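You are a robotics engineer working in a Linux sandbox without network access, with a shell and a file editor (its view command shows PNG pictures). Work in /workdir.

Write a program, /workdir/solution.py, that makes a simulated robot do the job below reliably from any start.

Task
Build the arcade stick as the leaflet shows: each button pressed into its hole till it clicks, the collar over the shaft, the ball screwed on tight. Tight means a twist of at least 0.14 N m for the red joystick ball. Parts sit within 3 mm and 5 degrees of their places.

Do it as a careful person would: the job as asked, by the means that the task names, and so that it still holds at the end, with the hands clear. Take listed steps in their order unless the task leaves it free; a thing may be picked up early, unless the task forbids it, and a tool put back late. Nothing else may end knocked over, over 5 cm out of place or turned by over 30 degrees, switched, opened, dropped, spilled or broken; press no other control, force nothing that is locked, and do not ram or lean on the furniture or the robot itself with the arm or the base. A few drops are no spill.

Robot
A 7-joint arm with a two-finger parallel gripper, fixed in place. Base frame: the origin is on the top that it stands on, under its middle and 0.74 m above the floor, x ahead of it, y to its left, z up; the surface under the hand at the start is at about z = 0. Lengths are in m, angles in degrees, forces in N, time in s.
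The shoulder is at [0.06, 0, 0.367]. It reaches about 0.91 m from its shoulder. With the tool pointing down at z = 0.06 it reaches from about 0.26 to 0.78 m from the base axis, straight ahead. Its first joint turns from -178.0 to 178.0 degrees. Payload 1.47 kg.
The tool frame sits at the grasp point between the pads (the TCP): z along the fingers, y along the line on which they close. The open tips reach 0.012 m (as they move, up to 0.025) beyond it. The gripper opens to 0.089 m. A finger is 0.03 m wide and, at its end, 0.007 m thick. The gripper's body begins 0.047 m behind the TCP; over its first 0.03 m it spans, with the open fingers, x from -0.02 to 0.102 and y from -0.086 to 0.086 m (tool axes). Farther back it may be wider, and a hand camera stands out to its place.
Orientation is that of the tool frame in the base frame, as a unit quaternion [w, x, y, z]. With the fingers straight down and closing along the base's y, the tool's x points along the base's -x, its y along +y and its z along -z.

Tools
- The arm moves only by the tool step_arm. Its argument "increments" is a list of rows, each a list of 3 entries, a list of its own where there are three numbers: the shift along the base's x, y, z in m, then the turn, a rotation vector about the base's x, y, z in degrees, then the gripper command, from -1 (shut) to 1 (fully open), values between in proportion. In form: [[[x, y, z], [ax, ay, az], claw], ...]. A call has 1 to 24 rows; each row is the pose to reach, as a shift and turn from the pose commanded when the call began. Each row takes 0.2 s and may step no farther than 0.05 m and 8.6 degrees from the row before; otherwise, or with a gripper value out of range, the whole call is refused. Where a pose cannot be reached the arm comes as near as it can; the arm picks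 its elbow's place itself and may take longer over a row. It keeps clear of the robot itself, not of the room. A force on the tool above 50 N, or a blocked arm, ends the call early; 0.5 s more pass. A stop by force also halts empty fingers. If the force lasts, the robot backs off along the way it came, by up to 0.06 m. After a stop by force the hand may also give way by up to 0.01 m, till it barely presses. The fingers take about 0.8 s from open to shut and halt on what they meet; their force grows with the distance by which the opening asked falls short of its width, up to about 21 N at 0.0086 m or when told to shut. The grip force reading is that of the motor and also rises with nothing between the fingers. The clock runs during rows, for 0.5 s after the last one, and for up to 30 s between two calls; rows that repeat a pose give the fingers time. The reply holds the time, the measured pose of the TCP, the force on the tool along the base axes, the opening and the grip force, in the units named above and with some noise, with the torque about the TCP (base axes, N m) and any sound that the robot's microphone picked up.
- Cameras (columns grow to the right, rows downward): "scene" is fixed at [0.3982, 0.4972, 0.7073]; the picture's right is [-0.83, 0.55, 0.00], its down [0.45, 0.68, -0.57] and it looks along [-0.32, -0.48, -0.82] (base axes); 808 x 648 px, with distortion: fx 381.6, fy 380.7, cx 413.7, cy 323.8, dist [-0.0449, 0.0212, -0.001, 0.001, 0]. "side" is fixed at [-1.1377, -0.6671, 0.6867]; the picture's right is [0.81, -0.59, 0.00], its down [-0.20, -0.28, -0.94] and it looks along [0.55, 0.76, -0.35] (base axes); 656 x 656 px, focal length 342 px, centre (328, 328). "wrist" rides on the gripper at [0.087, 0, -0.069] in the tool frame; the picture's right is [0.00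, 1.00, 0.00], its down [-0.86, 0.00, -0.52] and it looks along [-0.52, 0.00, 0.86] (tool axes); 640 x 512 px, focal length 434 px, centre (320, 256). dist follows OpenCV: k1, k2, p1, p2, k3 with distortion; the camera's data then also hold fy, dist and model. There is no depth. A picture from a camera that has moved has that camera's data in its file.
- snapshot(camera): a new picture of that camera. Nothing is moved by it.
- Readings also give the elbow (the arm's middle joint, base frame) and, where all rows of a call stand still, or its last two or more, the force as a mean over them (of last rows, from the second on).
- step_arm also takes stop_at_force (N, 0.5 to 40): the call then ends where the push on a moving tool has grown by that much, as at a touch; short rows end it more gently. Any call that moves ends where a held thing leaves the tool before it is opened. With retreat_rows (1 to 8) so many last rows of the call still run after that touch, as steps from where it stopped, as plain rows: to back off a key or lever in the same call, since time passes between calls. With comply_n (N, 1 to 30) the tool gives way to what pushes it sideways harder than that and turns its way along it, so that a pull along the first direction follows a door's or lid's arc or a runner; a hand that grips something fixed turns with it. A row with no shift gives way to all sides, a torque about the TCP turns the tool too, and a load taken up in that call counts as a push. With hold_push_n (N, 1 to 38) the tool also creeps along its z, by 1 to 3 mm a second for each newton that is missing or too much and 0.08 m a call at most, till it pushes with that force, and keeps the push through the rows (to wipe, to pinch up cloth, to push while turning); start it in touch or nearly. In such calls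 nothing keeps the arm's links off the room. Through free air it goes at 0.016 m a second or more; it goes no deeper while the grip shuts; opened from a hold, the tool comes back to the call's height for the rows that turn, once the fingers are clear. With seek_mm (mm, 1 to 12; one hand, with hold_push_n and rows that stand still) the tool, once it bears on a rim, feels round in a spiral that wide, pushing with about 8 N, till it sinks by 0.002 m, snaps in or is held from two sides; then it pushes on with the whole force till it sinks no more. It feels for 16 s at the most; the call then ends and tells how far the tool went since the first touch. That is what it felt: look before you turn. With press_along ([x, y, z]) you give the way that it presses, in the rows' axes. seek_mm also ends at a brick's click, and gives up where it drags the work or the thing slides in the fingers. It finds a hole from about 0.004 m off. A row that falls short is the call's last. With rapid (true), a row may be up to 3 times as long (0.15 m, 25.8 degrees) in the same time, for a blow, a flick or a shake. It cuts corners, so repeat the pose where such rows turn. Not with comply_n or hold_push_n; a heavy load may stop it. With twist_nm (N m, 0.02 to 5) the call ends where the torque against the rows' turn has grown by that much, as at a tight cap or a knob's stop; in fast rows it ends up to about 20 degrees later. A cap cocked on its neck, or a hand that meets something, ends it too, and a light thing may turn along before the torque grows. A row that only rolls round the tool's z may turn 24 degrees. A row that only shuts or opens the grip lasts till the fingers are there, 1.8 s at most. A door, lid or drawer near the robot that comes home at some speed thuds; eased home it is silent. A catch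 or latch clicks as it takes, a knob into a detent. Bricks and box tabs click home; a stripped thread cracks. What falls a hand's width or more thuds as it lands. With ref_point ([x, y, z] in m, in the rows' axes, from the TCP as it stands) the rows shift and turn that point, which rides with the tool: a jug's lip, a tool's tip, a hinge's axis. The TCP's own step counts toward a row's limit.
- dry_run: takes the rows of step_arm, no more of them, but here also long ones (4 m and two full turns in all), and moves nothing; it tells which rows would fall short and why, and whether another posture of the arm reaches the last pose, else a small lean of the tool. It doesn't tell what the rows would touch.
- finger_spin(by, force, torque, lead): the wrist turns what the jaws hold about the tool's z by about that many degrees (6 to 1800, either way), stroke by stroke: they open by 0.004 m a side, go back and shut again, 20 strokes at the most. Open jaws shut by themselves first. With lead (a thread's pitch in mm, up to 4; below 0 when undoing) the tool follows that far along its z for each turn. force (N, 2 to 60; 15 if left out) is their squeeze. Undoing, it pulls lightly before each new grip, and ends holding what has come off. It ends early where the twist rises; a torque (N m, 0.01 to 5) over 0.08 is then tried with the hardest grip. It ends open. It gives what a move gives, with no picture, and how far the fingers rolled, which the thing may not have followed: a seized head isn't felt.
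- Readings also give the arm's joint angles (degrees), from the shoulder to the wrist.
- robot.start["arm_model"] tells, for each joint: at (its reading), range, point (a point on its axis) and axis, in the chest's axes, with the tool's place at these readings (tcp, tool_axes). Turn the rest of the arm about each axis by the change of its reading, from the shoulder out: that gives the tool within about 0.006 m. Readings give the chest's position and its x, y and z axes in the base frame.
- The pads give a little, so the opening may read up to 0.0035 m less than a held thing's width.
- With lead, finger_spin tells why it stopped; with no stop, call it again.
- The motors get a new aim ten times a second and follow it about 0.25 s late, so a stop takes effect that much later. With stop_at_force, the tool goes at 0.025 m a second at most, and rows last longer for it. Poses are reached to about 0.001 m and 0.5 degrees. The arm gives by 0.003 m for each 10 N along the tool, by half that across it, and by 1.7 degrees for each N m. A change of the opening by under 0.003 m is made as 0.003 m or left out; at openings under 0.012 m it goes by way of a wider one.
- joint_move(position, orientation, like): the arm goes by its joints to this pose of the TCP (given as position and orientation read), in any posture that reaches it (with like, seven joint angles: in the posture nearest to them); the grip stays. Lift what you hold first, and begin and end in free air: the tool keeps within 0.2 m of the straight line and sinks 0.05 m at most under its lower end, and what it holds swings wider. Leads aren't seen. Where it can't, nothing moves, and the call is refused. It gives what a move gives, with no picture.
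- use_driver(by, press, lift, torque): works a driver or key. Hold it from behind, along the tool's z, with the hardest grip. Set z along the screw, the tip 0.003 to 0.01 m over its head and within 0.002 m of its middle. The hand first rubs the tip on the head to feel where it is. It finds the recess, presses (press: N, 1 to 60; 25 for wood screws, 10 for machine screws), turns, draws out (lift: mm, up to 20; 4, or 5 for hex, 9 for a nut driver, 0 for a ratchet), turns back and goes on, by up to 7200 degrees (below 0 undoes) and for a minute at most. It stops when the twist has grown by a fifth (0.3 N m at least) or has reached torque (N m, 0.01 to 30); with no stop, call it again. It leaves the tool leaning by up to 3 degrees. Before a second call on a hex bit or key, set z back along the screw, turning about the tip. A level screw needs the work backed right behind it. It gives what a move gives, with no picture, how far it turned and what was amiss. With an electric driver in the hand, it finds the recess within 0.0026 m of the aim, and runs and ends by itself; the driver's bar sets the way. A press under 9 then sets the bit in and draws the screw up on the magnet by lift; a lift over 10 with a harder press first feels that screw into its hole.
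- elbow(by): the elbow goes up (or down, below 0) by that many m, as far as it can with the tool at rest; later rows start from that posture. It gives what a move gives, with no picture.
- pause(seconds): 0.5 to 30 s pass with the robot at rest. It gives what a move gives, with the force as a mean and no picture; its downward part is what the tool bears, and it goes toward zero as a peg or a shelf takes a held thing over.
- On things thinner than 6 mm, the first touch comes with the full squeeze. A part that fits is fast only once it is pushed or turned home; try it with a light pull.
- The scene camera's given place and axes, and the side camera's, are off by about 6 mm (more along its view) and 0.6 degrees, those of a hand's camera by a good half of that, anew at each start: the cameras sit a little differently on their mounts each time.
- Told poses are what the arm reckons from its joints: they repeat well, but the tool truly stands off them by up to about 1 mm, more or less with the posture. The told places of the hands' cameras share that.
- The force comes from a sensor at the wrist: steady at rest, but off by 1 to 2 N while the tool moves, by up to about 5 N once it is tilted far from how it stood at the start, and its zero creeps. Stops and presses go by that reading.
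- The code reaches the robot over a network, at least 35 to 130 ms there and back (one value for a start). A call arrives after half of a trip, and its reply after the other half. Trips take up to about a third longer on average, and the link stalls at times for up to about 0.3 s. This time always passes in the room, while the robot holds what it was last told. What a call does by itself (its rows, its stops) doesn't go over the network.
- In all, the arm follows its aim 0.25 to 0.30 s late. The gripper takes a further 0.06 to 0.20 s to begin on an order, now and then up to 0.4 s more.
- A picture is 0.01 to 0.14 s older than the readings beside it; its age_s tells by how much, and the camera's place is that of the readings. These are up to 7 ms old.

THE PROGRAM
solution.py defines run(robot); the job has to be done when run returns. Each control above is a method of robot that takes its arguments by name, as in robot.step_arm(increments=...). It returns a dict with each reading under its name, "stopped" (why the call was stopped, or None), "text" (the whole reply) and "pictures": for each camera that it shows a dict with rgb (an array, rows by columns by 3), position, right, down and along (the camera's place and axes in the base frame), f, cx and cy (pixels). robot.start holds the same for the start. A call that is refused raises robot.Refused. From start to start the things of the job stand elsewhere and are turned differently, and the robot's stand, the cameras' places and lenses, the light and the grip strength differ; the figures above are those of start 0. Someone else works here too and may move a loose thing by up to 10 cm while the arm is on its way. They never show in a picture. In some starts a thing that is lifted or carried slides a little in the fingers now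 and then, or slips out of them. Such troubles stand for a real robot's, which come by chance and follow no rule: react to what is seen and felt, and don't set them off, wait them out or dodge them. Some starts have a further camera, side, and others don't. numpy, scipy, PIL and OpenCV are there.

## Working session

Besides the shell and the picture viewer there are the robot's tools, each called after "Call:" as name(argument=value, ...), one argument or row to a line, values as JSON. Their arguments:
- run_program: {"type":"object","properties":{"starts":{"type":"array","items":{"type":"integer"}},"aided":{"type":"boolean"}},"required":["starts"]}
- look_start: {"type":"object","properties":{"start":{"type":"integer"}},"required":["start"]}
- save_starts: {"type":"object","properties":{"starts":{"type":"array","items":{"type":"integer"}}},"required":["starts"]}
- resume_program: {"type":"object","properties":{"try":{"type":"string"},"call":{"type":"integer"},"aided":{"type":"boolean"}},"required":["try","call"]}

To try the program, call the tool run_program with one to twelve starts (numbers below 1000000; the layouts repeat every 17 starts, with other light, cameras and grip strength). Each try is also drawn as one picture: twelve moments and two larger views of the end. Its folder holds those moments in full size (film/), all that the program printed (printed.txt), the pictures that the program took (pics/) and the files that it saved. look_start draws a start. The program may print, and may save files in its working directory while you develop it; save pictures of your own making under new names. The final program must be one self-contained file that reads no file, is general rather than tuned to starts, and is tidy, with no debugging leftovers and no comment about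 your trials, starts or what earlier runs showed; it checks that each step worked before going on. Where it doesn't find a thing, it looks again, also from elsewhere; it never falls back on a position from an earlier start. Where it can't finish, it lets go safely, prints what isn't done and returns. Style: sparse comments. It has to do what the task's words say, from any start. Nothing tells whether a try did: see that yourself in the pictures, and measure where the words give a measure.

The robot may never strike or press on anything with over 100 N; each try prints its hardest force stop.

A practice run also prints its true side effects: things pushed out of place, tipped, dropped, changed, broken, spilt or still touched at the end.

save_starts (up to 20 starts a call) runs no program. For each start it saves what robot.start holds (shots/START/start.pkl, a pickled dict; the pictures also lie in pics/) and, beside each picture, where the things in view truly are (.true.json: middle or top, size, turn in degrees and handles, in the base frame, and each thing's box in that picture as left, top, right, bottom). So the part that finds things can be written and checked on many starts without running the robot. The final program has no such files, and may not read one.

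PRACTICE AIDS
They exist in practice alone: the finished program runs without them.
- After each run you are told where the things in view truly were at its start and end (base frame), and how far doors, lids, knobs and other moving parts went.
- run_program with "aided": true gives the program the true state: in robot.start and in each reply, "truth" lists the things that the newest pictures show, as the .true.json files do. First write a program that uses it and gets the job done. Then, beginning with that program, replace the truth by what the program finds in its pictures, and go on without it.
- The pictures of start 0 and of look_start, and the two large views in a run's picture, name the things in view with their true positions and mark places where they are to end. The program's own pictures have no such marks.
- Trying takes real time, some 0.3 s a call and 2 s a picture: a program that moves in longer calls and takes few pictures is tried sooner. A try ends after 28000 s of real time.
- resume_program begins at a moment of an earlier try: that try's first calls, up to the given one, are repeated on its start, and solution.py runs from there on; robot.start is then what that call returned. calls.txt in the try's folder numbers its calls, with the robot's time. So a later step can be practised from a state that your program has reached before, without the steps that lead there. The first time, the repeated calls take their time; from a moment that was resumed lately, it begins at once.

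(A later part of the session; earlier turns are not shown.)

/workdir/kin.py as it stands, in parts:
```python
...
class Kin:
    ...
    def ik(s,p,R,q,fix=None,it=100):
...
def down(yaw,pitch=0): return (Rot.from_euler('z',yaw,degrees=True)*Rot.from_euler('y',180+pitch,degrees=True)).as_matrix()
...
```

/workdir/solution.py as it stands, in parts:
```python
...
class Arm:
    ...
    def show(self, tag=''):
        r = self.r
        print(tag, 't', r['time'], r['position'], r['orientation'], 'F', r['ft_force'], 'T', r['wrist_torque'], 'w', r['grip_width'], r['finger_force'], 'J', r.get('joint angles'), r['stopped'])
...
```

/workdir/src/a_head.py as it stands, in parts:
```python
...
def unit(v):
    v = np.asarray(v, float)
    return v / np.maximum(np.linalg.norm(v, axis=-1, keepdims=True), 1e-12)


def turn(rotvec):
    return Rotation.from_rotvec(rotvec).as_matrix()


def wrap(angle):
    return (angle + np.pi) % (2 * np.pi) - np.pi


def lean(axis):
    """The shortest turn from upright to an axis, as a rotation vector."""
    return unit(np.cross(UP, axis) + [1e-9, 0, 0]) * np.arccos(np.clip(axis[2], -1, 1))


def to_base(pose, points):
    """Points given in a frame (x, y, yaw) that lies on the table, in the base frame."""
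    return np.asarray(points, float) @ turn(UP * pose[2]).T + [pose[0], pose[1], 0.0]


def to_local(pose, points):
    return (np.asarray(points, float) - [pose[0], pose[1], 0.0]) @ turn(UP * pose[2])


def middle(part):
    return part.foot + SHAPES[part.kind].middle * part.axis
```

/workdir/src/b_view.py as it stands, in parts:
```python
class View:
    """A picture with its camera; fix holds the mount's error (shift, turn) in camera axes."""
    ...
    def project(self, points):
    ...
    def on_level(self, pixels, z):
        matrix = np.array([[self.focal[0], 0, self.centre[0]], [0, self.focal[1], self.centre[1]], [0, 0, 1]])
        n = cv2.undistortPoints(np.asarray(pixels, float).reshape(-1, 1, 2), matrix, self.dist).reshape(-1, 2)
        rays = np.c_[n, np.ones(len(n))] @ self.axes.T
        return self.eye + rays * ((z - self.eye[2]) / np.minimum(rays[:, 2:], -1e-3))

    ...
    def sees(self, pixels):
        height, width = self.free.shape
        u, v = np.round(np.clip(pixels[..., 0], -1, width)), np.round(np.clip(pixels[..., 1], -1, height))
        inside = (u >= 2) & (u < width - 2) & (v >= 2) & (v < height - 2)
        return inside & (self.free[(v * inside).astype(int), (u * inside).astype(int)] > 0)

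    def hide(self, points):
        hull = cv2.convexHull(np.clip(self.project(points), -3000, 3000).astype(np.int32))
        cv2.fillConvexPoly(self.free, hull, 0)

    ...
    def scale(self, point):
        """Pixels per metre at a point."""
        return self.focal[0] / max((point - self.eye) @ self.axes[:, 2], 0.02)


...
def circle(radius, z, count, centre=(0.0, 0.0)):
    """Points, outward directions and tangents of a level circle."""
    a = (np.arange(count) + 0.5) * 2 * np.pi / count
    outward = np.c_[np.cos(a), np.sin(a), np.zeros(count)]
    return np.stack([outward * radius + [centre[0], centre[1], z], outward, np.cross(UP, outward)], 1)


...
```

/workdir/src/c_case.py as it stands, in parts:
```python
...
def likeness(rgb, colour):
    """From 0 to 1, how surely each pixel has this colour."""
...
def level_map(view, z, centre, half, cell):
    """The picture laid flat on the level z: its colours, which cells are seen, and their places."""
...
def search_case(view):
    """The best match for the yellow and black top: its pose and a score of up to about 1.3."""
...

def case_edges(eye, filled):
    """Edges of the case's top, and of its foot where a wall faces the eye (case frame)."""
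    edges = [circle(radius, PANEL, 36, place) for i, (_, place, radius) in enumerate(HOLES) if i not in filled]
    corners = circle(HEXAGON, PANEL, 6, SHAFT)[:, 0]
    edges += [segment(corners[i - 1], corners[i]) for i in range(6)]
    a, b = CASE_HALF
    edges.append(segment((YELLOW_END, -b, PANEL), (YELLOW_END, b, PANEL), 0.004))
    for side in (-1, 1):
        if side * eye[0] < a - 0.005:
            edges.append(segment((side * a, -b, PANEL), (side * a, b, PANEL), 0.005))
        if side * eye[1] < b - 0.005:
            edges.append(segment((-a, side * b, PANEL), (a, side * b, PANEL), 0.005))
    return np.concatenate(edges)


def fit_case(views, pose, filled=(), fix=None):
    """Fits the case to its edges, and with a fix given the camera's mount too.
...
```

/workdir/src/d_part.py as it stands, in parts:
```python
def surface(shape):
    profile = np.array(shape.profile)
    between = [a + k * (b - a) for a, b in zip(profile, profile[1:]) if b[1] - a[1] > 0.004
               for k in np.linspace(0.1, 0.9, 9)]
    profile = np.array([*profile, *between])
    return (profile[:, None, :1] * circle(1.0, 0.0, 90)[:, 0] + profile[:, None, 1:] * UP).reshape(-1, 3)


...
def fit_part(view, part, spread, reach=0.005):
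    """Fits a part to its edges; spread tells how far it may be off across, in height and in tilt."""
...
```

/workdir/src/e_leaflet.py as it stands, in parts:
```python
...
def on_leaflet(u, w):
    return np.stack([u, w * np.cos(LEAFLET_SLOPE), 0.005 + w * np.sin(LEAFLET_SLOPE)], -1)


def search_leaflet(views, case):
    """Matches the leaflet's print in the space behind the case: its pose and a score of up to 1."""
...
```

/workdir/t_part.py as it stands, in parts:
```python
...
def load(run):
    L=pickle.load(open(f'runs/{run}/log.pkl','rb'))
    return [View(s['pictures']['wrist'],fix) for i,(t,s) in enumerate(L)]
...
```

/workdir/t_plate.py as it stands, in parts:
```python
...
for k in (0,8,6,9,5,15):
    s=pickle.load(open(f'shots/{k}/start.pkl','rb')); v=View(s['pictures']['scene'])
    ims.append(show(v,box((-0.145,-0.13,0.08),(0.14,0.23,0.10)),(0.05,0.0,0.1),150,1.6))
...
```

View /workdir/v/m.jpg

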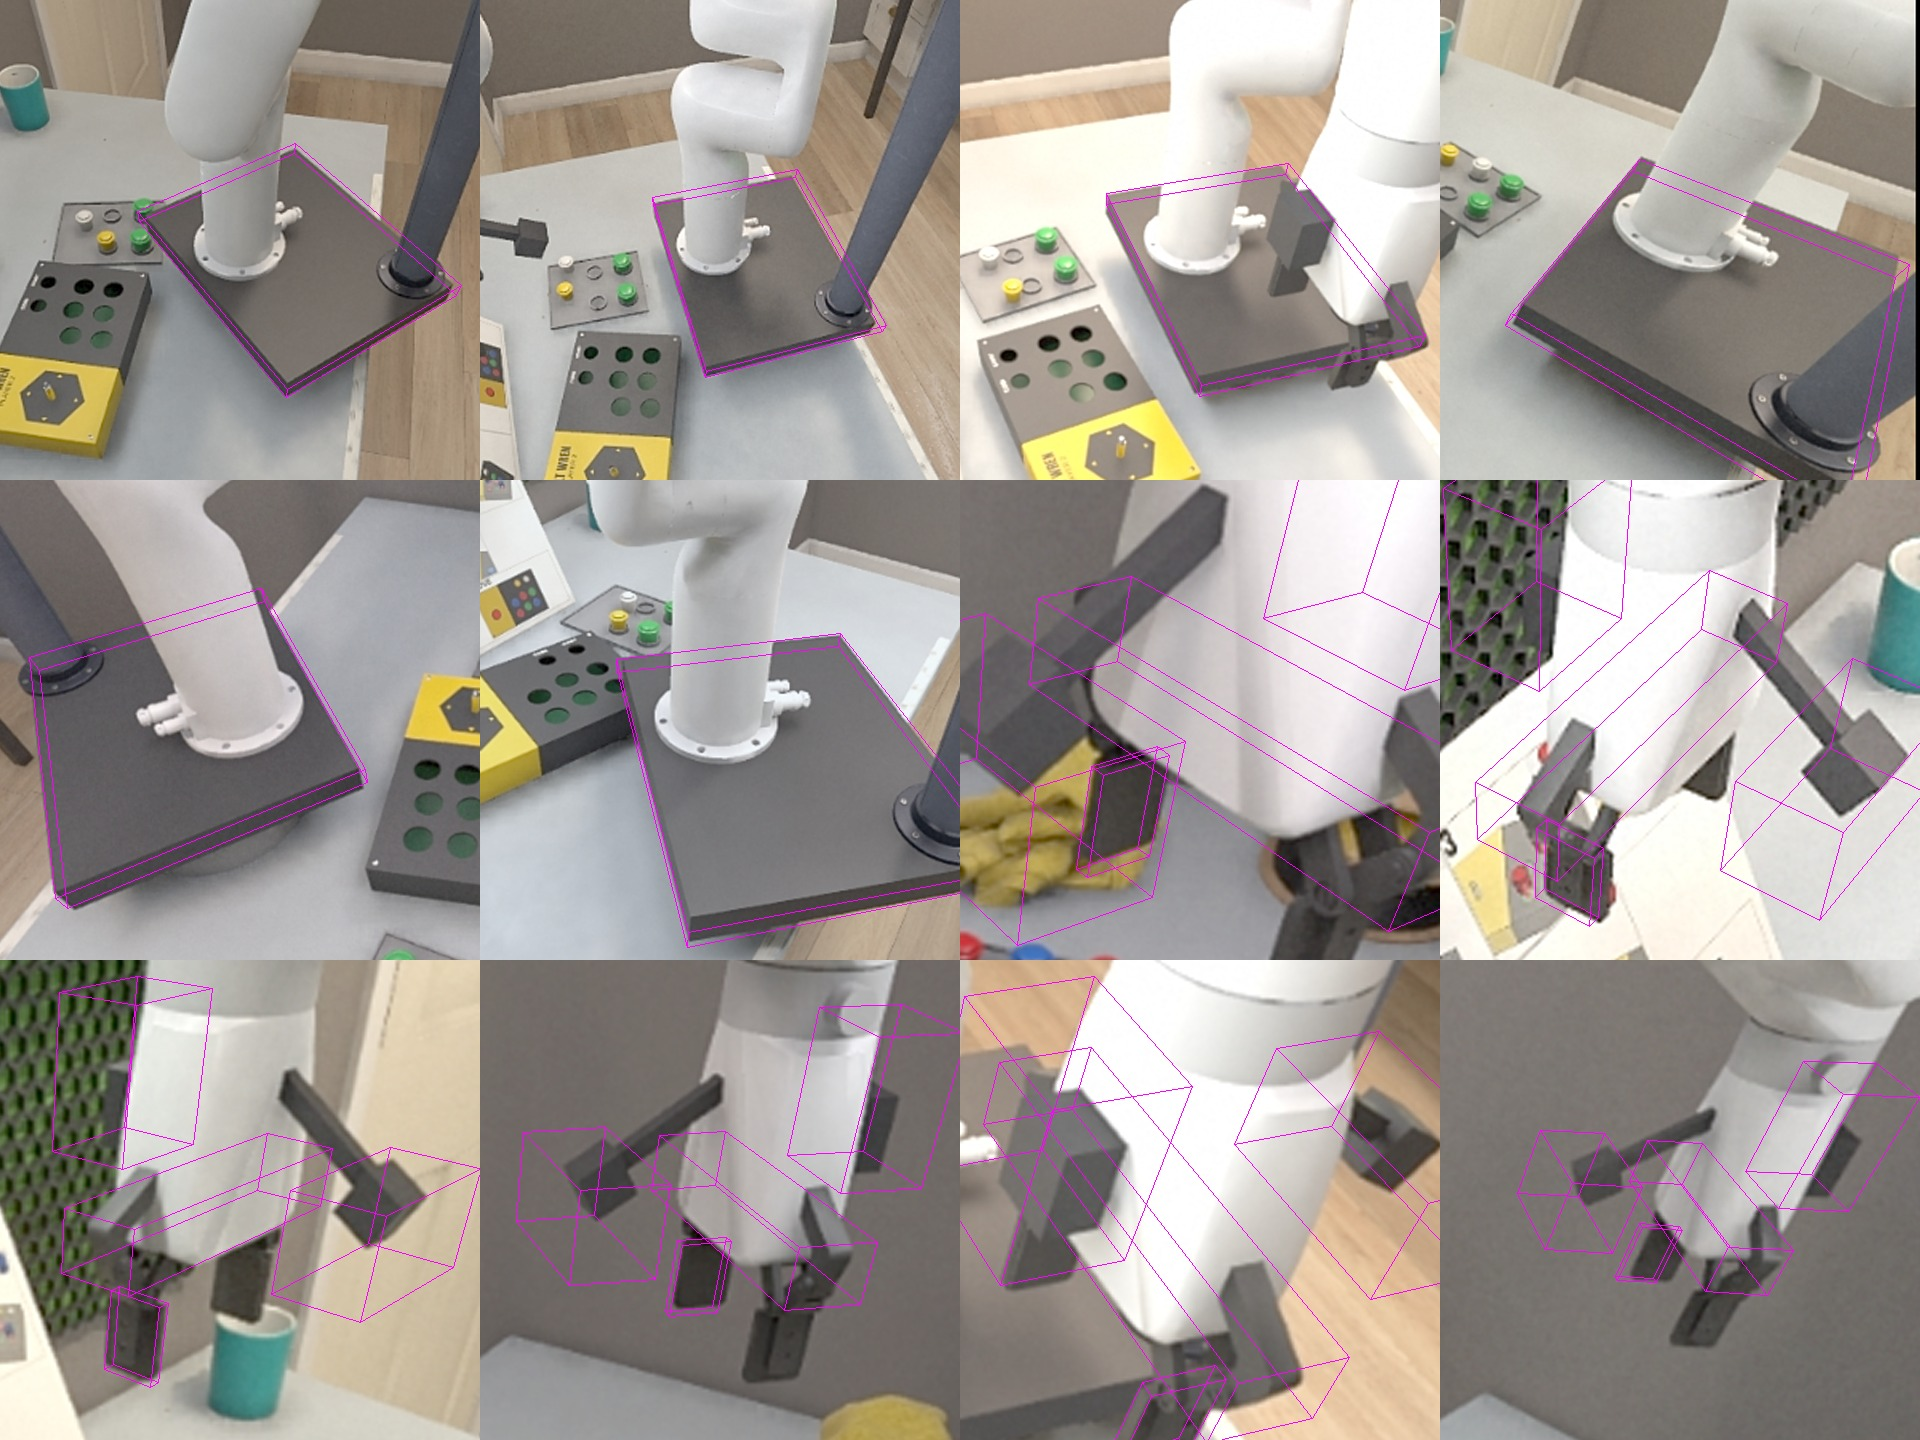

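```bash
cd /workdir; df -h . | tail -1; for r in runs/*; do echo $r $(tail -1 $r/calls.txt) pics $(ls $r/pics/*.png | wc -l) $(stat -c %y $r/solution.py | cut -c12-19) $(stat -c %y $r/printed.txt | cut -c12-19) $(stat -c %y $r/film.png | cut -c12-19); done; ls -l --time-style=full-iso runs/007_start9/pics/*.png | awk '{print $7,$9}' | cut -c1-8,19- ; grep -n spin runs/007_start9/calls.txt; python3 - <<'E'
import sys; sys.path.insert(0,'/workdir')
from kin import *
k=Kin(pickle.load(open('/workdir/shots/0/start.pkl','rb')))
np.set_printoptions(precision=0,suppress=True,linewidth=150)
for z in (0.04,0.14,0.2,0.31):
  for j3 in (35,10):
    q=np.radians([-25,20,j3,145,145,-25,-65]); out=[]
    for r in np.arange(0.25,0.62,0.01):
        q,e=k.ik(np.array([0.06+r,0,z]),down(90),q,fix=2)
        if round(r*100)%5==0: out.append((round(r,2),int(np.degrees(q[4])),int(np.degrees(q[5])),round(e,3)))
    print(z,j3,[f'{a:.2f}:{b},{c}'+('' if d<0.001 else '!') for a,b,c,d in out])
E
```

```text
/dev/vda        252G  1.6G   80G   2% /
runs/002_start9 pics 3
runs/003_start9 40 36.6 s dry_run pics 18 08:20:29 08:21:26 00:00:00
runs/004_start2 77 17.2 s dry_run pics 4 08:23:40 08:24:20 00:00:00
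runs/005_start9 51 40.2 s snapshot pics 15 08:27:25 08:28:53 00:00:00
runs/006_start2 109 86.3 s snapshot pics 16 08:31:24 08:33:54 00:00:00
runs/007_start9 65 217.9 s snapshot pics 17 08:36:01 08:42:34 00:00:00
00:00:00 runs/007_start9/pics/000_scene.png
00:00:00 runs/007_start9/pics/000_side.png
00:00:00 runs/007_start9/pics/000_wrist.png
00:00:00 runs/007_start9/pics/007_wrist.png
00:00:00 runs/007_start9/pics/013_wrist.png
00:00:00 runs/007_start9/pics/020_wrist.png
00:00:00 runs/007_start9/pics/026_wrist.png
00:00:00 runs/007_start9/pics/029_wrist.png
00:00:00 runs/007_start9/pics/036_wrist.png
00:00:00 runs/007_start9/pics/047_wrist.png
00:00:00 runs/007_start9/pics/054_wrist.png
00:00:00 runs/007_start9/pics/060_wrist.png
00:00:00 runs/007_start9/pics/063_wrist.png
00:00:00 runs/007_start9/pics/066_wrist.png
00:00:00 runs/007_start9/pics/069_wrist.png
00:00:00 runs/007_start9/pics/072_wrist.png
00:00:00 runs/007_start9/pics/077_wrist.png
55:55 113.5 s finger_spin
57:57 176.2 s finger_spin
59:59 214.2 s finger_spin
0.04 35 ['0.25:110,-16', '0.30:124,-22', '0.35:130,-29', '0.40:133,-35', '0.45:136,-42', '0.50:138,-50', '0.55:140,-61', '0.60:142,-71!']
0.04 10 ['0.25:158,-12', '0.30:162,-18', '0.35:165,-23', '0.40:166,-30', '0.45:167,-37', '0.50:167,-45', '0.55:168,-57', '0.60:169,-70!']
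0.14 35 ['0.25:168,-29', '0.30:161,-33', '0.35:156,-38', '0.40:152,-44', '0.45:149,-50', '0.50:147,-58', '0.55:146,-68', '0.60:144,-76!']
0.14 10 ['0.25:177,-28', '0.30:175,-32', '0.35:173,-36', '0.40:172,-41', '0.45:171,-47', '0.50:170,-54', '0.55:170,-65', '0.60:169,-74!']
0.2 35 ['0.25:-178,-39', '0.30:172,-42', '0.35:165,-45', '0.40:160,-50', '0.45:155,-56', '0.50:152,-64', '0.55:148,-74', '0.60:146,-85!']
0.2 10 ['0.25:-179,-39', '0.30:178,-41', '0.35:176,-44', '0.40:174,-49', '0.45:173,-54', '0.50:172,-61', '0.55:171,-72', '0.60:170,-88!']
0.31 35 ['0.25:-170,-60', '0.30:-178,-59', '0.35:174,-61', '0.40:168,-65', '0.45:162,-70', '0.50:156,-78', '0.55:151,-89!', '0.60:150,-88!']
0.31 10 ['0.25:-177,-59', '0.30:-179,-59', '0.35:178,-61', '0.40:176,-64', '0.45:175,-69', '0.50:173,-76', '0.55:170,-101!', '0.60:170,-99!']tail: cannot open 'runs/002_start9/calls.txt' for reading: No such file or directory
stat: cannot statx 'runs/002_start9/solution.py': No such file or directory
stat: cannot statx 'runs/002_start9/printed.txt': No such file or directory
stat: cannot statx 'runs/002_start9/film.png': No such file or directory
```

```bash
cd /workdir; sed -n '/^def run/,$p' runs/006_start2/solution.py; grep -v '^\[' runs/006_start2/printed.txt | cut -c1-260 | head -70
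```

```text
def run(robot):
    a = Arm(robot)
    jm(a, [0.36, 0, 0.25], down(180), [0, 0, 0, 150, 0, 30, 0]); a.show('A'); print(extra(a.r))
    for i in range(2):
        goto(a, [0.33, 0.05, 0.15], down(180)); a.show('A'); 
        goto(a, [0.33, -0.05, 0.12], down(180)); a.show('A'); 
    a.snap('a')
    goto(a, [0.33, 0, 0.2], down(180))
    jm(a, [0.30, 0, 0.2], down(180), [-14, 20, 20, 144, 158, -18, -154]); a.show('B'); print(extra(a.r)); hold(a, 2); a.snap('b')
    for p in ([0.28, 0.0, 0.13], [0.24, 0.0, 0.12], [0.215, 0.0, 0.11], [0.215, 0, 0.09], [0.205, -0.085, 0.09], [0.26, 0.09, 0.13]):
        print(dry(a, p, down(180)))
        goto(a, p, down(180)); a.show('B'); a.snap('b')
    goto(a, [0.26, 0.0, 0.13], down(180)); a.show('B')
    for yaw in (180, 200, 160, 140, 120, 90, 60, 0):
        for x in (0.2, 0.22, 0.24, 0.26, 0.28, 0.30):
            t = dry(a, [x, 0, 0.045], down(yaw)); print(yaw, x, t[:100])
            if t.startswith('every'): break
    goto(a, [0.3, 0.0, 0.15], down(130)); a.show('B'); a.snap('b')
    goto(a, [0.3, 0.0, 0.15], down(80)); a.show('B'); a.snap('b')
    goto(a, [0.34, 0.0, 0.17], down(0)); a.show('B'); a.snap('b')
    goto(a, [0.37, 0.25, 0.13], down(0)); a.show('B'); a.snap('b')
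    goto(a, [0.33, -0.25, 0.13], down(0)); a.show('B'); a.snap('b')
    a.save()
A t 3.7 [0.3596, -0.0001, 0.2499] [0.0, 1.0, -0.001, 0.001] F [0.1, 0.0, 0.1] T [-0.01, 0.02, 0.0] w 0.0888 0.1 J [0.2, -28.3, -0.1, 156.9, -0.1, 51.2, 0.2] None
A t 7.7 [0.3302, 0.0505, 0.1501] [0.0, 1.0, 0.004, 0.0] F [0.0, 0.1, 0.0] T [-0.01, 0.0, 0.0] w 0.0888 0.0 J [5.4, -16.1, 6.1, 168.1, 3.7, 27.9, 7.7] None
A t 11.7 [0.3297, -0.0503, 0.1204] [0.0, 1.0, -0.001, 0.0] F [-0.3, 0.0, 0.0] T [-0.01, -0.04, 0.0] w 0.0888 0.1 J [-5.4, -8.0, -5.9, 168.5, -2.3, 19.5, -8.9] None
A t 15.6 [0.3303, 0.0494, 0.15] [0.0, 1.0, -0.001, 0.0] F [0.0, 0.0, 0.0] T [-0.01, 0.0, 0.0] w 0.0888 0.0 J [5.3, -16.0, 6.0, 168.0, 3.6, 27.9, 7.9] None
A t 19.6 [0.3311, -0.0493, 0.1198] [0.001, 1.0, 0.0, -0.001] F [0.0, 0.0, 0.1] T [0.0, 0.01, -0.01] w 0.0888 0.1 J [-5.3, -7.5, -5.6, 168.2, -2.6, 19.5, -8.4] None
B t 27.8 [0.3001, -0.0, 0.1999] [-0.001, 1.0, 0.0, 0.0] F [-0.2, 0.1, 0.2] T [-0.02, -0.03, 0.0] w 0.0888 0.0 J [-87.2, 31.3, 105.1, 147.5, 138.9, -49.5, -130.3] None
every row is in reach
B t 32.9 [0.28, 0.0, 0.1294] [0.003, 1.0, 0.0, 0.0] F [-0.3, 0.1, 0.2] T [-0.03, -0.05, 0.0] w 0.0888 0.0 J [-71.9, 24.9, 87.5, 155.1, 130.6, -34.2, -120.6] None
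every row is in reach
B t 36.9 [0.2396, 0.0006, 0.12] [-0.001, 1.0, 0.0, 0.0] F [-0.4, 0.2, 0.3] T [-0.03, -0.06, 0.0] w 0.0888 0.1 J [-81.7, 19.8, 97.8, 162.8, 134.0, -27.6, -120.9] None
the arm would meet the robot's body; short by 0.006 m and 0.0 degrees; another posture of the arm reaches the last pose)
B t 41.7 [0.2209, 0.0003, 0.112] [0.001, 1.0, 0.001, 0.0] F [-0.4, -0.1, 0.2] T [0.02, -0.05, 0.01] w 0.0888 0.1 J [-66.9, 1.4, 69.2, 161.2, 175.5, -18.4, -173.5] None
every row is in reach
B t 45.5 [0.215, -0.0, 0.09] [0.0, 1.0, 0.001, 0.0] F [-0.5, 0.0, 0.2] T [0.0, -0.07, 0.0] w 0.0888 0.0 J [-45.7, 7.3, 57.8, 164.1, 152.1, -13.5, -141.0] None
every row is in reach
B t 49.7 [0.2049, -0.085, 0.0899] [0.001, 1.0, 0.0, 0.0] F [-0.4, -0.2, 0.4] T [0.02, -0.05, 0.0] w 0.0888 0.1 J [-80.3, 10.3, 64.6, 163.4, 141.5, -15.2, -158.6] None
every row is in reach
B t 54.2 [0.26, 0.0903, 0.1307] [-0.002, 1.0, 0.0, 0.001] F [-0.2, -0.3, 0.2] T [0.03, -0.02, 0.0] w 0.0888 0.2 J [-42.4, 14.1, 76.8, 152.0, 149.8, -27.9, -118.9] None
B t 58.2 [0.2593, -0.0004, 0.1297] [-0.001, 1.0, 0.001, -0.002] F [-0.2, 0.1, 0.5] T [-0.02, -0.02, 0.0] w 0.0888 0.0 J [-77.5, 14.8, 89.0, 156.2, 146.9, -27.7, -138.6] None
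180 0.2 every row is in reach
200 0.2 the arm would meet the robot's body; short by 0.004 m and 1.0 degrees; no clear posture reaches the 
200 0.22 every row is in reach
160 0.2 every row is in reach
140 0.2 every row is in reach
120 0.2 the arm would meet the robot's body; short by 0.01 m and 6.0 degrees; no clear posture reaches the l
120 0.22 every row is in reach
90 0.2 the arm would meet the robot's body; short by 0.029 m and 25.0 degrees; no clear posture reaches the
90 0.22 the arm would meet the robot's body; short by 0.016 m and 15.0 degrees; no clear posture reaches the
90 0.24 every row is in reach
60 0.2 the arm would meet the robot's body; short by 0.041 m and 48.0 degrees; no clear posture reaches the
60 0.22 the arm would meet the robot's body; short by 0.026 m and 33.0 degrees; another posture of the arm r
60 0.24 every row is in reach
0 0.2 the arm would meet the robot's body; short by 0.076 m and 131.0 degrees; no clear posture reaches th
0 0.22 the arm would meet the robot's body; short by 0.067 m and 128.0 degrees; no clear posture reaches th
0 0.24 the arm would meet the robot's body; short by 0.059 m and 122.0 degrees; no clear posture reaches th
0 0.26 the arm would meet the robot's body; short by 0.055 m and 116.0 degrees; another posture of the arm 
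0 0.28 the arm would meet the robot's body; short by 0.054 m and 112.0 degrees; another posture of the arm 
0 0.3 the arm would meet the robot's body; short by 0.055 m and 105.0 degrees; another posture of the arm 
B t 65.0 [0.3006, 0.0002, 0.1501] [0.0, 0.906, -0.423, 0.001] F [0.1, 0.2, 0.2] T [-0.04, 0.02, 0.0] w 0.0888 0.1 J [-64.0, 12.0, 71.8, 146.3, 157.9, -31.7, -103.4] None
B t 69.9 [0.3003, -0.0006, 0.1506] [0.0, -0.641, 0.767, 0.004] F [-0.6, 0.2, 0.1] T [-0.04, -0.09, 0.0] w 0.0888 0.0 J [-54.2, 8.9, 58.8, 145.2, 166.0, -31.2, -63.5] None
B t 75.4 [0.3396, -0.0006, 0.1696] [0.003, 0.001, 1.0, -0.001] F [-0.3, 0.1, 0.1] T [-0.02, -0.04, 0.0] w 0.0888 0.1 J [-35.9, 9.8, 39.7, 136.9, 169.1, -35.8, 12.4] None
B t 80.2 [0.3701, 0.2506, 0.1304] [-0.001, 0.0, 1.0, 0.0] F [-0.2, -0.3, 0.6] T [0.04, -0.04, 0.0] w 0.0888 0.0 J [14.0, 35.1, 34.6, 110.8, 151.5, -42.9, 65.1] None
B t 86.2 [0.3299, -0.2497, 0.1299] [-0.001, 0.0, 1.0, -0.001] F [0.0, 0.1, 0.3] T [-0.03, 0.01, 0.0] w 0.0888 0.2 J [-68.1, 29.9, 33.8, 118.5, 153.7, -39.1, -17.0] None
```

```bash
cd /workdir; python3 - <<'E'
s=open('/workdir/src/c_case.py').read()
old=s[s.index('def case_edges'):s.index('    corners = circle(HEXAGON')]
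new='''def case_edges(eye, filled):
    """The edges of the case's top that show clearly from the eye (case frame)."""
    edges = []
    for i, (colour, place, radius) in enumerate(HOLES):
        if i in filled:
            radius, height, _, least = SHAPES[colour].rings[0]
            ring = circle(radius, PANEL - FLANGE + height, 36, place)
            edges.append(ring[ring[:, 1] @ unit(eye - [*place, PANEL]) > least])
        else:
            edges.append(circle(radius, PANEL, 36, place))
'''
s=s.replace(old,new)
open('/workdir/src/c_case.py','w').write(s)
E
cat > src/f_scan.py <<'E'


def blobs(view, centre, half):
    """Spots of a part's size in each of the parts' colours: colour, pixel and contrast."""
    cell = 0.002
    rgb, seen, places = level_map(view, 0.022, centre, half, cell)
    distance = np.hypot(*np.mgrid[-16:17, -16:17]) * cell
    disc, ring = (np.float32(m / m.sum()) for m in (distance < 0.0115, (distance > 0.026) & (distance < 0.032)))
    seen = np.float32(seen)
    found = []
    for colour, least in (("white", 0.14), ("yellow", 0.4), ("red", 0.4), ("blue", 0.4), ("green", 0.4)):
        image = np.log(rgb.min(2) + 10) if colour == "white" else likeness(rgb, colour)
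        inner, outer = (cv2.filter2D(np.float32(image) * seen, -1, k) / (cv2.filter2D(seen, -1, k) + 1e-3)
                        for k in (disc, ring))
        contrast = (inner - outer) * (cv2.filter2D(seen, -1, disc) > 0.7) * (cv2.filter2D(seen, -1, ring) > 0.4)
        contrast = cv2.GaussianBlur(contrast, (0, 0), 1.5)
        peaks = (contrast > least) & (contrast == cv2.dilate(contrast, np.ones((21, 21))))
        found += [(colour, view.project(places[i, j]), contrast[i, j]) for i, j in np.argwhere(peaks)]
    return sorted(found, key=lambda blob: -blob[2])


def over_case(case, point, margin=0.0):
    return bool(np.all(abs(to_local(case, point)[:2]) < np.add(CASE_HALF, margin)))


def identify(view, colour, pixel, case):
    """The best fitting upright part of a colour at a pixel."""
    level = PANEL if over_case(case, view.on_level(pixel, PANEL + 0.012)[0]) else TRAY
    fits = []
    for kind, shape in SHAPES.items():
        if shape.colour == colour:
            part = Part(kind, view.on_level(pixel, level + shape.middle + 0.002)[0], UP, 0.0)
            part = fit_part(view, part._replace(foot=np.r_[part.foot[:2], level]), (0.006, 0.003, 1e-4), 0.006)
            fits.append(part)
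    # A red button's outline can pass for the ball's, but not the other way round.
    return max(fits, key=lambda part: part.share + (part.kind == "red" and part.share > 0.45))
E
cat > src/g_arm.py <<'E'


# A stance is the tool's x, y, z, then swing (the hand camera's bearing from straight outwards),
# pitch (camera up) and roll.
SHOULDER = np.array([0.06, 0.0, 0.0])
OPEN = 0.089
TIP = 0.0244
FLIP = np.diag([1.0, -1.0, -1.0])

# The wrist folds over, to either side, for work close to the base.
Posture = namedtuple("Posture", "like swings farthest")
PLAIN = Posture((0, 10, 0, 140, 0, 30, 0), (-120, 120), 0.70)
POSTURES = [PLAIN, Posture((-50, 20, 60, 145, 150, -30, -150), (-240, 0), 0.55),
            Posture((50, 20, -60, 145, -150, -30, 150), (0, 240), 0.55)]


class Setback(Exception):
    """A step went wrong and may be tried again."""


def azimuth(point):
    return np.arctan2(point[1], point[0] - SHOULDER[0])


def radius_of(points):
    return np.hypot(points[..., 0] - SHOULDER[0], points[..., 1])


def at_radius(stance, radius):
    stance = np.array(stance, float)
    stance[:2] = SHOULDER[:2] + radius * unit(stance[:2] - SHOULDER[:2])
    return stance


def at_height(stance, z):
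    return np.r_[stance[:2], z, stance[3:]]


def tool_axes(stance):
    return turn(UP * (azimuth(stance) + stance[3])) @ turn([stance[5], -stance[4], 0.0]) @ FLIP


def stance_for(point, offset, swing, tilt):
    """The stance that brings an offset (tool frame) to a point."""
    position = point - tool_axes([*point, swing, *tilt]) @ offset
    return np.r_[position, swing + wrap(azimuth(point) - azimuth(position)), tilt]


def reach(stance, posture):
    """The least and the greatest distance from the base axis at which a stance can be taken."""
    z, swing, pitch, roll = stance[2:]
    least = 0.258 if posture is PLAIN else max(
        np.interp(z, [0.045, 0.09, 0.11, 0.12, 0.14, 0.3], [0.145, 0.157, 0.167, 0.18, 0.205, 0.25]),
        np.interp(abs(np.degrees(wrap(swing))), [40, 60, 90, 120, 180], [0.14, 0.165, 0.185, 0.2, 0.26]))
    gain = 0.24 * (pitch * np.cos(swing) - roll * np.sin(swing))
    return least + gain, posture.farthest + gain


def in_reach(stance, posture):
    return at_radius(stance, np.clip(radius_of(stance), *reach(stance, posture)))


def resample(path, pace):
    """Stances along a path, at most a row's shift and turn apart, without its first."""
    path = np.array(path)
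    steps = np.diff(path, axis=0)
    spin = abs(np.diff(np.unwrap([azimuth(s) for s in path])) + steps[:, 3]) + np.linalg.norm(steps[:, 4:], axis=1)
    rows = np.maximum(np.linalg.norm(steps[:, :3], axis=1) / pace, np.degrees(spin) / 7.5)
    total = np.r_[0, np.cumsum(rows + 1e-9)]
    at = np.linspace(0, total[-1], int(np.ceil(total[-1])) + 1)[1:]
    return list(np.array([np.interp(at, total, column) for column in path.T]).T)


def hand_points(opening):
    """Points on the fingers, the gripper's body, the camera and the wrist (tool frame)."""
    side = opening / 2
    sections = [(TIP, 0.013, side + 0.007), (0.01, 0.015, side + 0.011), (-0.02, 0.018, side + 0.026),
                (-0.047, 0.02, side + 0.042), (-0.08, 0.035, 0.07), (-0.13, 0.05, 0.05), (-0.2, 0.05, 0.05)]
    points = [(x * a, y * b, z) for z, x, y in sections for a in (-1, 0, 1)
              for b in ((-1, 1) if z > -0.03 else (-1, -0.5, 0, 0.5, 1))]
    points += [(x, y, z) for x, z in ((0.07, -0.08), (0.1, -0.06), (0.117, -0.09), (-0.06, -0.075), (-0.06, -0.12))
               for y in (-0.018, 0.018)]
    return np.array(points)


class Arm:
    def __init__(self, robot):
        self.robot, self.posture, self.swing, self.opening = robot, None, 0.0, OPEN
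        self.heard = ""
        self.read(robot.start)

    def read(self, reading):
        w, x, y, z = reading["orientation"]
        self.position, self.axes = np.array(reading["position"]), Rotation.from_quat([x, y, z, w]).as_matrix()
        self.width, self.stopped = reading["grip_width"], reading["stopped"]
        self.force, self.torque = np.array(reading["ft_force"]), np.array(reading["wrist_torque"])
        self.heard += "".join(line for line in reading["text"].splitlines() if line.startswith("heard"))
        tilt = lean(-self.axes[:, 2])
        ahead = turn(-tilt) @ self.axes[:, 0]
        heading = np.arctan2(ahead[1], ahead[0])
        roll, pitch, _ = turn(-UP * heading) @ tilt
        self.swing += wrap(heading - azimuth(self.position) - self.swing)
        self.stance = np.r_[self.position, self.swing, -pitch, roll]

    def row(self, shift, rotvec=(0, 0, 0)):
        return [list(map(float, shift)), list(map(float, np.degrees(rotvec))), 2 * self.opening / OPEN - 1]

    def rows(self, stances, position, axes):
        return [self.row(s[:3] - position, Rotation.from_matrix(tool_axes(s) @ axes.T).as_rotvec()) for s in stances]

    def follow(self, legs, pace=0.04, **options):
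        """Goes along legs of stances, pausing between them; tells whether it got to the end."""
        path = [self.stance]
        for leg in legs:
            path += resample([path[-1], *leg], pace)
            path.append(path[-1])
        position, axes = self.position, self.axes
        for first in range(1, len(path), 22):
            part = path[first:first + 22]
            self.swing = part[len(part) // 2][3]
            self.read(self.robot.step_arm(increments=self.rows(part, position, axes), **options))
            if self.stopped:
                return False
            position, axes = part[-1][:3], tool_axes(part[-1])
        return np.linalg.norm(self.position - position) < 0.005

    def can_follow(self, stances):
        picks = np.unique(np.round(np.linspace(0, len(stances) - 1, 24)).astype(int))
        try:
            reply = self.robot.dry_run(increments=self.rows(np.array(stances)[picks], self.position, self.axes))
        except self.robot.Refused:
            return False
        return "fall short" not in reply["text"]

    def shift(self, by, pace=0.01, **options):
        count = int(np.clip(np.ceil(np.linalg.norm(by) / pace), 1, 23))
        rows = [self.row(np.multiply(by, k / count)) for k in (*range(1, count + 1), count)]
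        self.read(self.robot.step_arm(increments=rows, **options))
        return not self.stopped

    def grip(self, opening):
        self.opening = opening
        self.read(self.robot.step_arm(increments=[self.row(np.zeros(3))]))

    def jump(self, stance, posture):
        """Goes by the joints, which may change the posture."""
        like = np.array(posture.like) + np.degrees([azimuth(stance), 0, 0, 0, 0, 0, -stance[3]])
        x, y, z, w = Rotation.from_matrix(tool_axes(stance)).as_quat()
        try:
            reply = self.robot.joint_move(position=stance[:3].tolist(), orientation=[w, x, y, z],
                                          like=np.clip(like, -170, 170).tolist())
        except self.robot.Refused as refusal:
            raise Setback(f"the arm can't change its posture ({refusal})")
        self.swing = stance[3]
        self.read(reply)
        fifth = reply["joint angles"][4]
        self.posture = POSTURES[0 if abs(fifth) < 75 else 1 if fifth > 0 else 2]
E
cat > src/h_bench.py <<'E'


HIGH = 0.31
CRUISE = 0.15
SURE = 0.6


class Bench:
    """What is known of the table, and the hand's ways over it."""

    def __init__(self, robot):
        self.robot, self.arm = robot, Arm(robot)
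        self.fix = np.zeros(6)
        self.case = self.leaflet = self.held = None
        self.parts, self.hints, self.tidy = [], [], []
        self.seated, self.fitted = [], []

    def scene(self):
        return View(self.robot.snapshot(camera="scene")["pictures"]["scene"])

    def look(self):
        arm = self.arm
        view = View(self.robot.snapshot(camera="wrist")["pictures"]["wrist"], self.fix)
        side, tip = arm.width / 2, np.interp(arm.width, [0.035, 0.05, 0.07, OPEN], [TIP, 0.0225, 0.0185, 0.012])
        for sign in (-1, 1):
            for sections in (((tip + 0.001, 0.014, 0.009), (tip - 0.03, 0.017, 0.017)),
                             ((tip - 0.025, 0.018, 0.022), (tip - 0.06, 0.022, 0.045))):
                corners = [(x * a, sign * (side + b), z) for z, x, y in sections for a in (-1, 1) for b in (0, y)]
                view.hide(arm.position + np.array(corners) @ arm.axes.T)
        return view

    def on_case(self, place, z):
        return to_base(self.case, [*place, z])

    def room(self, points):
        """How far points are from the leaflet, the robot's plate and its column."""
        x, y, z = np.moveaxis(points, -1, 0)
        gaps = [np.maximum.reduce([abs(x + 0.003) - 0.143, abs(y - 0.05) - 0.18, z - 0.102]), radius_of(points) - 0.065]
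        if self.leaflet is not None:
            u, v, _ = np.moveaxis(to_local(self.leaflet, points), -1, 0)
            front = z * np.cos(LEAFLET_SLOPE) - v * np.sin(LEAFLET_SLOPE)
            gaps.append(np.maximum.reduce([abs(u) - LEAFLET_HALF, front, z - 0.27, v - 0.3]))
        return np.minimum.reduce(gaps)

    def hand(self, stance, opening):
        return stance[:3] + hand_points(opening) @ tool_axes(stance).T

    def cost(self, stance, opening, posture, others):
        """Grows as the hand nears something, hangs over unknown ground or winds up its wrist."""
        points = self.hand(stance, opening)
        local = to_local(self.case, points)
        beside = (abs(local[:, :2]) - CASE_HALF).max(1)
        gaps = [np.maximum(beside, points[:, 2] - PANEL - 0.009), points[:, 2]]
        tops = [(self.on_case(SHAFT, 0.11 if "ball" in self.fitted else SHAFT_TOP), 0.018)]
        for top, radius in tops + [(middle(part) + 0.018 * UP, SHAPES[part.kind].radius) for part in others]:
            gaps.append(np.maximum(np.linalg.norm((points - top)[:, :2], axis=1) - radius, points[:, 2] - top[2]))
        stray = np.min([beside] + [np.linalg.norm((points - spot)[:, :2], axis=1) for spot in self.tidy], axis=0)
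        wrist = (posture.like[6] - np.degrees(stance[3])) / 150
        return (4 * max(0, 1 - self.room(points).min() / 0.03) ** 2 + sum(2 * max(0, 1 - g.min() / 0.008) ** 2 for g in gaps)
                + 8 * np.max(np.clip(stray - 0.06, 0, 0.06) * (points[:, 2] < 0.125)) + 0.3 * wrist ** 4)

    def options(self, point, offset, opening, tilt=(0, 0), others=()):
        """Stances that bring an offset to a point, as (cost, posture, stance), for each posture."""
        found = []
        for posture in POSTURES:
            for swing in np.radians(np.arange(posture.swings[0], posture.swings[1] + 1, 10)):
                stance = stance_for(point, np.array(offset), swing, tilt)
                least, most = reach(stance, posture)
                if least <= radius_of(stance) <= most:
                    found.append((self.cost(stance, opening, posture, others), posture, stance))
        return found

    def route(self, goal):
        """Up, across and down, high enough to clear the leaflet and far enough from the base."""
        arm = self.arm
        tall = 0.11 if "ball" in self.fitted else SHAFT_TOP
        lowest = tall + 0.012 + (TIP if self.held is None else max(TIP, self.held.foot[2]))
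        opening = max(arm.width, arm.opening)
        wanted = min(0.015, *(self.room(self.hand(s, opening)).min() - 0.003 for s in (arm.stance, goal)))
        for z in [*np.arange(lowest, HIGH, 0.04), HIGH]:
            corners = [arm.stance, *(at_height(s, max(z, s[2])) for s in (arm.stance, goal)), goal]
            legs = [[in_reach(s, arm.posture) for s in resample(pair, 0.012)] for pair in zip(corners, corners[1:])
                    if np.linalg.norm(pair[1] - pair[0]) > 0.003]
            if all(self.room(self.hand(s, opening)).min() > wanted for leg in legs for s in leg):
                break
        return [*legs[:-1], [*legs[-1][:-1], goal]] if legs else [[goal]]

    def move(self, legs):
        if not self.arm.follow(legs, 0.04 if self.held is None else 0.028):
            raise Setback(f"the hand didn't get there ({self.arm.stopped})")

    def change_posture(self, posture):
        arm = self.arm
        while arm.posture is not posture:
            step = posture if PLAIN in (posture, arm.posture) else PLAIN
            side = sum(step.swings) + sum(arm.posture.swings)
            bearings = azimuth(arm.position) + np.radians(np.arange(-60, 61, 15))
            spots = [np.r_[SHOULDER + [0.27 * np.cos(a), 0.27 * np.sin(a), 0.23], np.sign(side) * np.pi / 2, 0, 0]
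                     for a in bearings if abs(a) < 2]
            spot = max(spots, key=lambda s: min(self.room(s[:3]), 0.2) - 0.1 * np.linalg.norm(s[:3] - arm.position))
            self.move(self.route(spot))
            arm.jump(spot, step)
            if arm.posture is not step:
                raise Setback("the arm took another posture")

    def approach(self, options, height):
        """Goes to a height above the best of the options that the arm can take, and returns that stance."""
        arm = self.arm

        def effort(option):
            cost, posture, stance = option
            return cost + (0.04 * abs(stance[3] - arm.swing) if posture is arm.posture else 0.6)

        options = sorted(options, key=effort)
        options = [option for option in options if option[0] < options[0][0] + 4]
        for posture in dict.fromkeys(option[1] for option in options):
            self.change_posture(posture)
            for _, _, stance in [option for option in options if option[1] is posture][:8]:
                above = at_height(stance, max(height, stance[2]))
                while above[2] > stance[2] + 0.004 and reach(above, posture)[0] > radius_of(above):
                    above[2] -= 0.004
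                legs = self.route(above)
                if arm.can_follow([*sum(legs, []), stance]):
                    self.move(legs)
                    return stance
        raise Setback("the place is out of reach")

    def view_of(self, point, height, swings=None):
        """A wrist picture of a point from about this height."""
        options = []
        for posture in POSTURES if height < 0.2 else [PLAIN]:
            for swing in swings or range(posture.swings[0], posture.swings[1] + 1, 15):
                stance = in_reach(np.r_[point[:2], height, np.radians(swing), 0, 0], posture)
                x, y, z = (point - stance[:3]) @ tool_axes(stance) - [0.087, 0, -0.069]
                aside = np.hypot(np.arctan2(-x, z) - 0.42, 0.7 * y / np.hypot(x, z))
                options.append((self.cost(stance, OPEN, posture, []) + 8 * aside ** 2, posture, stance))
        self.approach(options, height)
        return self.look()

    def find_case(self, view):
        """Looks for the case where it was, then anywhere in the picture."""
        for guess in (lambda: self.case, lambda: search_case(view)[0]):
            pose, _, share = fit_case([view], guess(), self.seated)
            if share > 0.5:
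                self.case = pose
                return True
        return False

    def survey(self):
        """Finds the case and the leaflet, and learns how the hand camera sits on its mount."""
        arm = self.arm
        if arm.posture is None:
            arm.follow([[at_height(at_radius(arm.stance, 0.33), max(arm.position[2], 0.33))]])
        scene = self.scene()
        pose, score = search_case(scene)
        bearings = [azimuth(pose), 0.0, 0.7, -0.7, 1.4, -1.4]
        spots = [SHOULDER + [0.34 * np.cos(a), 0.34 * np.sin(a), PANEL] for a in bearings]
        self.case = pose
        if arm.posture is None:
            arm.jump(np.r_[spots[0][:2], 0.33, np.sign(arm.swing) * np.pi / 2, 0, 0], PLAIN)
        for spot in [self.on_case((0, 0), PANEL)] * int(score > 0.7) + spots:
            views = []
            for swing in np.sign(arm.swing) * np.array([90, -90]):
                views.append(self.view_of(spot, HIGH, [swing]))
            if not any([self.find_case(view) for view in views]):
                continue
            self.leaflet, score = search_leaflet([self.scene(), *views], self.case)
            if score < 0.3:
                self.leaflet = np.r_[self.on_case((0, CASE_HALF[1] + 0.02), 0)[:2], self.case[2]]
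            views += [self.view_of(self.on_case(place, PANEL), 0.17) for place in (SHAFT, HOLES[2][1])]
            pose, fix, share = fit_case(views, self.case, self.seated, self.fix)
            if share > 0.4:
                self.case, self.fix = pose, fix
                for view in views[:2]:
                    self.add_hints(view)
                return
        raise Setback("the case is nowhere to be seen")

    def loose_blobs(self, view, centre, half):
        """Spots of colour that are neither printed on the leaflet nor already built in."""
        u, w = np.array([[-1, 1, 1, -1], [0, 0, 1, 1]])
        board = to_base(self.leaflet, on_leaflet(u * (LEAFLET_HALF + 0.005), w * (LEAFLET_SLANT + 0.01) - 0.005))
        rim = np.concatenate([np.linspace(board[i - 1], board[i], 30) for i in range(4)])
        rim = rim[(rim - view.eye) @ view.axes[:, 2] > 0.05]
        if len(rim) > 2:
            view.hide(rim)
        built = [place for i, (colour, place, _) in enumerate(HOLES) if i in self.seated or colour == "green"]
        built = [self.on_case(place, PANEL + 0.005) for place in built + [SHAFT] * len(self.fitted)]
        return [(colour, pixel, contrast) for colour, pixel, contrast in blobs(view, centre, half)
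                if all(np.linalg.norm(view.on_level(pixel, PANEL + 0.005)[0] - spot) > 0.02 for spot in built)]

    def add_hints(self, view):
        for colour, pixel, contrast in self.loose_blobs(view, self.case, 0.6):
            spot = view.on_level(pixel, 0.022)[0]
            if 0.12 < radius_of(spot) < 0.85:
                self.hints.append((contrast - 2 * max(0, np.linalg.norm(spot[:2] - self.case[:2]) - 0.3), colour, spot))

    def scan(self, view):
        """Renews the list of loose parts from a near view."""
        def shown(point):
            return view.sees(view.project(point + 0.02 * circle(1, 0, 6)[:, 0])).all() and view.scale(point) > 1100

        found = [identify(view, colour, pixel, self.case) for colour, pixel, _ in
                 self.loose_blobs(view, self.arm.position, 0.3) if view.scale(view.on_level(pixel, 0.022)[0]) > 1100]
        found = [part for part in found if part.share > SURE]
        self.parts = found + [old for old in self.parts if not shown(middle(old)) and
                              all(np.linalg.norm(middle(old) - middle(new)) > 0.025 for new in found)]
        self.hints = [hint for hint in self.hints if not shown(hint[2])]
        self.tidy += [part.foot for part in found if abs(part.foot[2] - TRAY) < 0.0025]

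    def find(self, kind):
        """The loose parts of a kind, looking for them in ever more places."""
        near = [(-0.26, 0), (0.26, 0), (0, 0)]
        wide = [(x, y) for y in (-0.17, 0.08) for x in (-0.2, 0.2, 0, -0.4, 0.4)]
        for places in ([], near, wide):
            if places:
                self.add_hints(self.scene())
            for place in [None, *places]:
                if place:
                    self.scan(self.view_of(self.on_case(place, TRAY), 0.19))
                for _ in range(3):
                    hints = [hint for hint in self.hints if hint[1] == SHAPES[kind].colour]
                    if hints and not any(part.kind == kind for part in self.parts):
                        best = max(hints, key=lambda hint: hint[0])
                        self.hints = [hint for hint in self.hints if hint is not best]
                        self.scan(self.view_of(best[2], 0.19))
                parts = [part for part in self.parts if part.kind == kind]
                if parts:
                    return parts
        raise Setback(f"the {kind} part is nowhere to be seen")
E
cat > src/i_job.py <<'E'


# Height on the part at which it is held, how far beyond the TCP, and the width there.
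GRIPS = {kind: (0.0235, 0.016, 2 * shape.radius) for kind, shape in SHAPES.items()}
GRIPS.update(collar=(0.0125, 0.0205, 0.018), ball=(0.016, 0.017, 0.035))
BUTTON_TOP = PANEL - FLANGE + 0.031
TWIST = 0.2


class Builder(Bench):
    def pick(self, kind, goal):
        """Takes a part in a way that also suits setting it down with its foot at goal."""
        arm = self.arm
        height, depth, width = GRIPS[kind]
        opening = width + 0.016
        part = min(self.find(kind), key=lambda part: radius_of(part.foot))
        point, others = part.foot + height * UP, [other for other in self.parts if other is not part]
        tilt = (np.clip(radius_of(point) - 0.69, 0, 0.1) / 0.24 - 0.14 * (min(radius_of(point), radius_of(goal)) < 0.17), 0)
        onward = self.options(goal + height * UP, [0, 0, depth], width, tilt)
        options = []
        for cost, posture, stance in self.options(point, [0, 0, depth], opening, tilt, others):
            then = [later + (0.04 * abs(end[3] - stance[3]) if way is posture else 3) for later, way, end in onward]
            options.append((cost + min(then, default=0), posture, stance))
        arm.opening = opening
        stance = self.approach(options, 0.12)

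        def aim(view):
            seen = fit_part(view, part, (0.004, 0.002, 1e-4))
            if seen.share < 0.45:
                self.parts = others
                self.scan(view)
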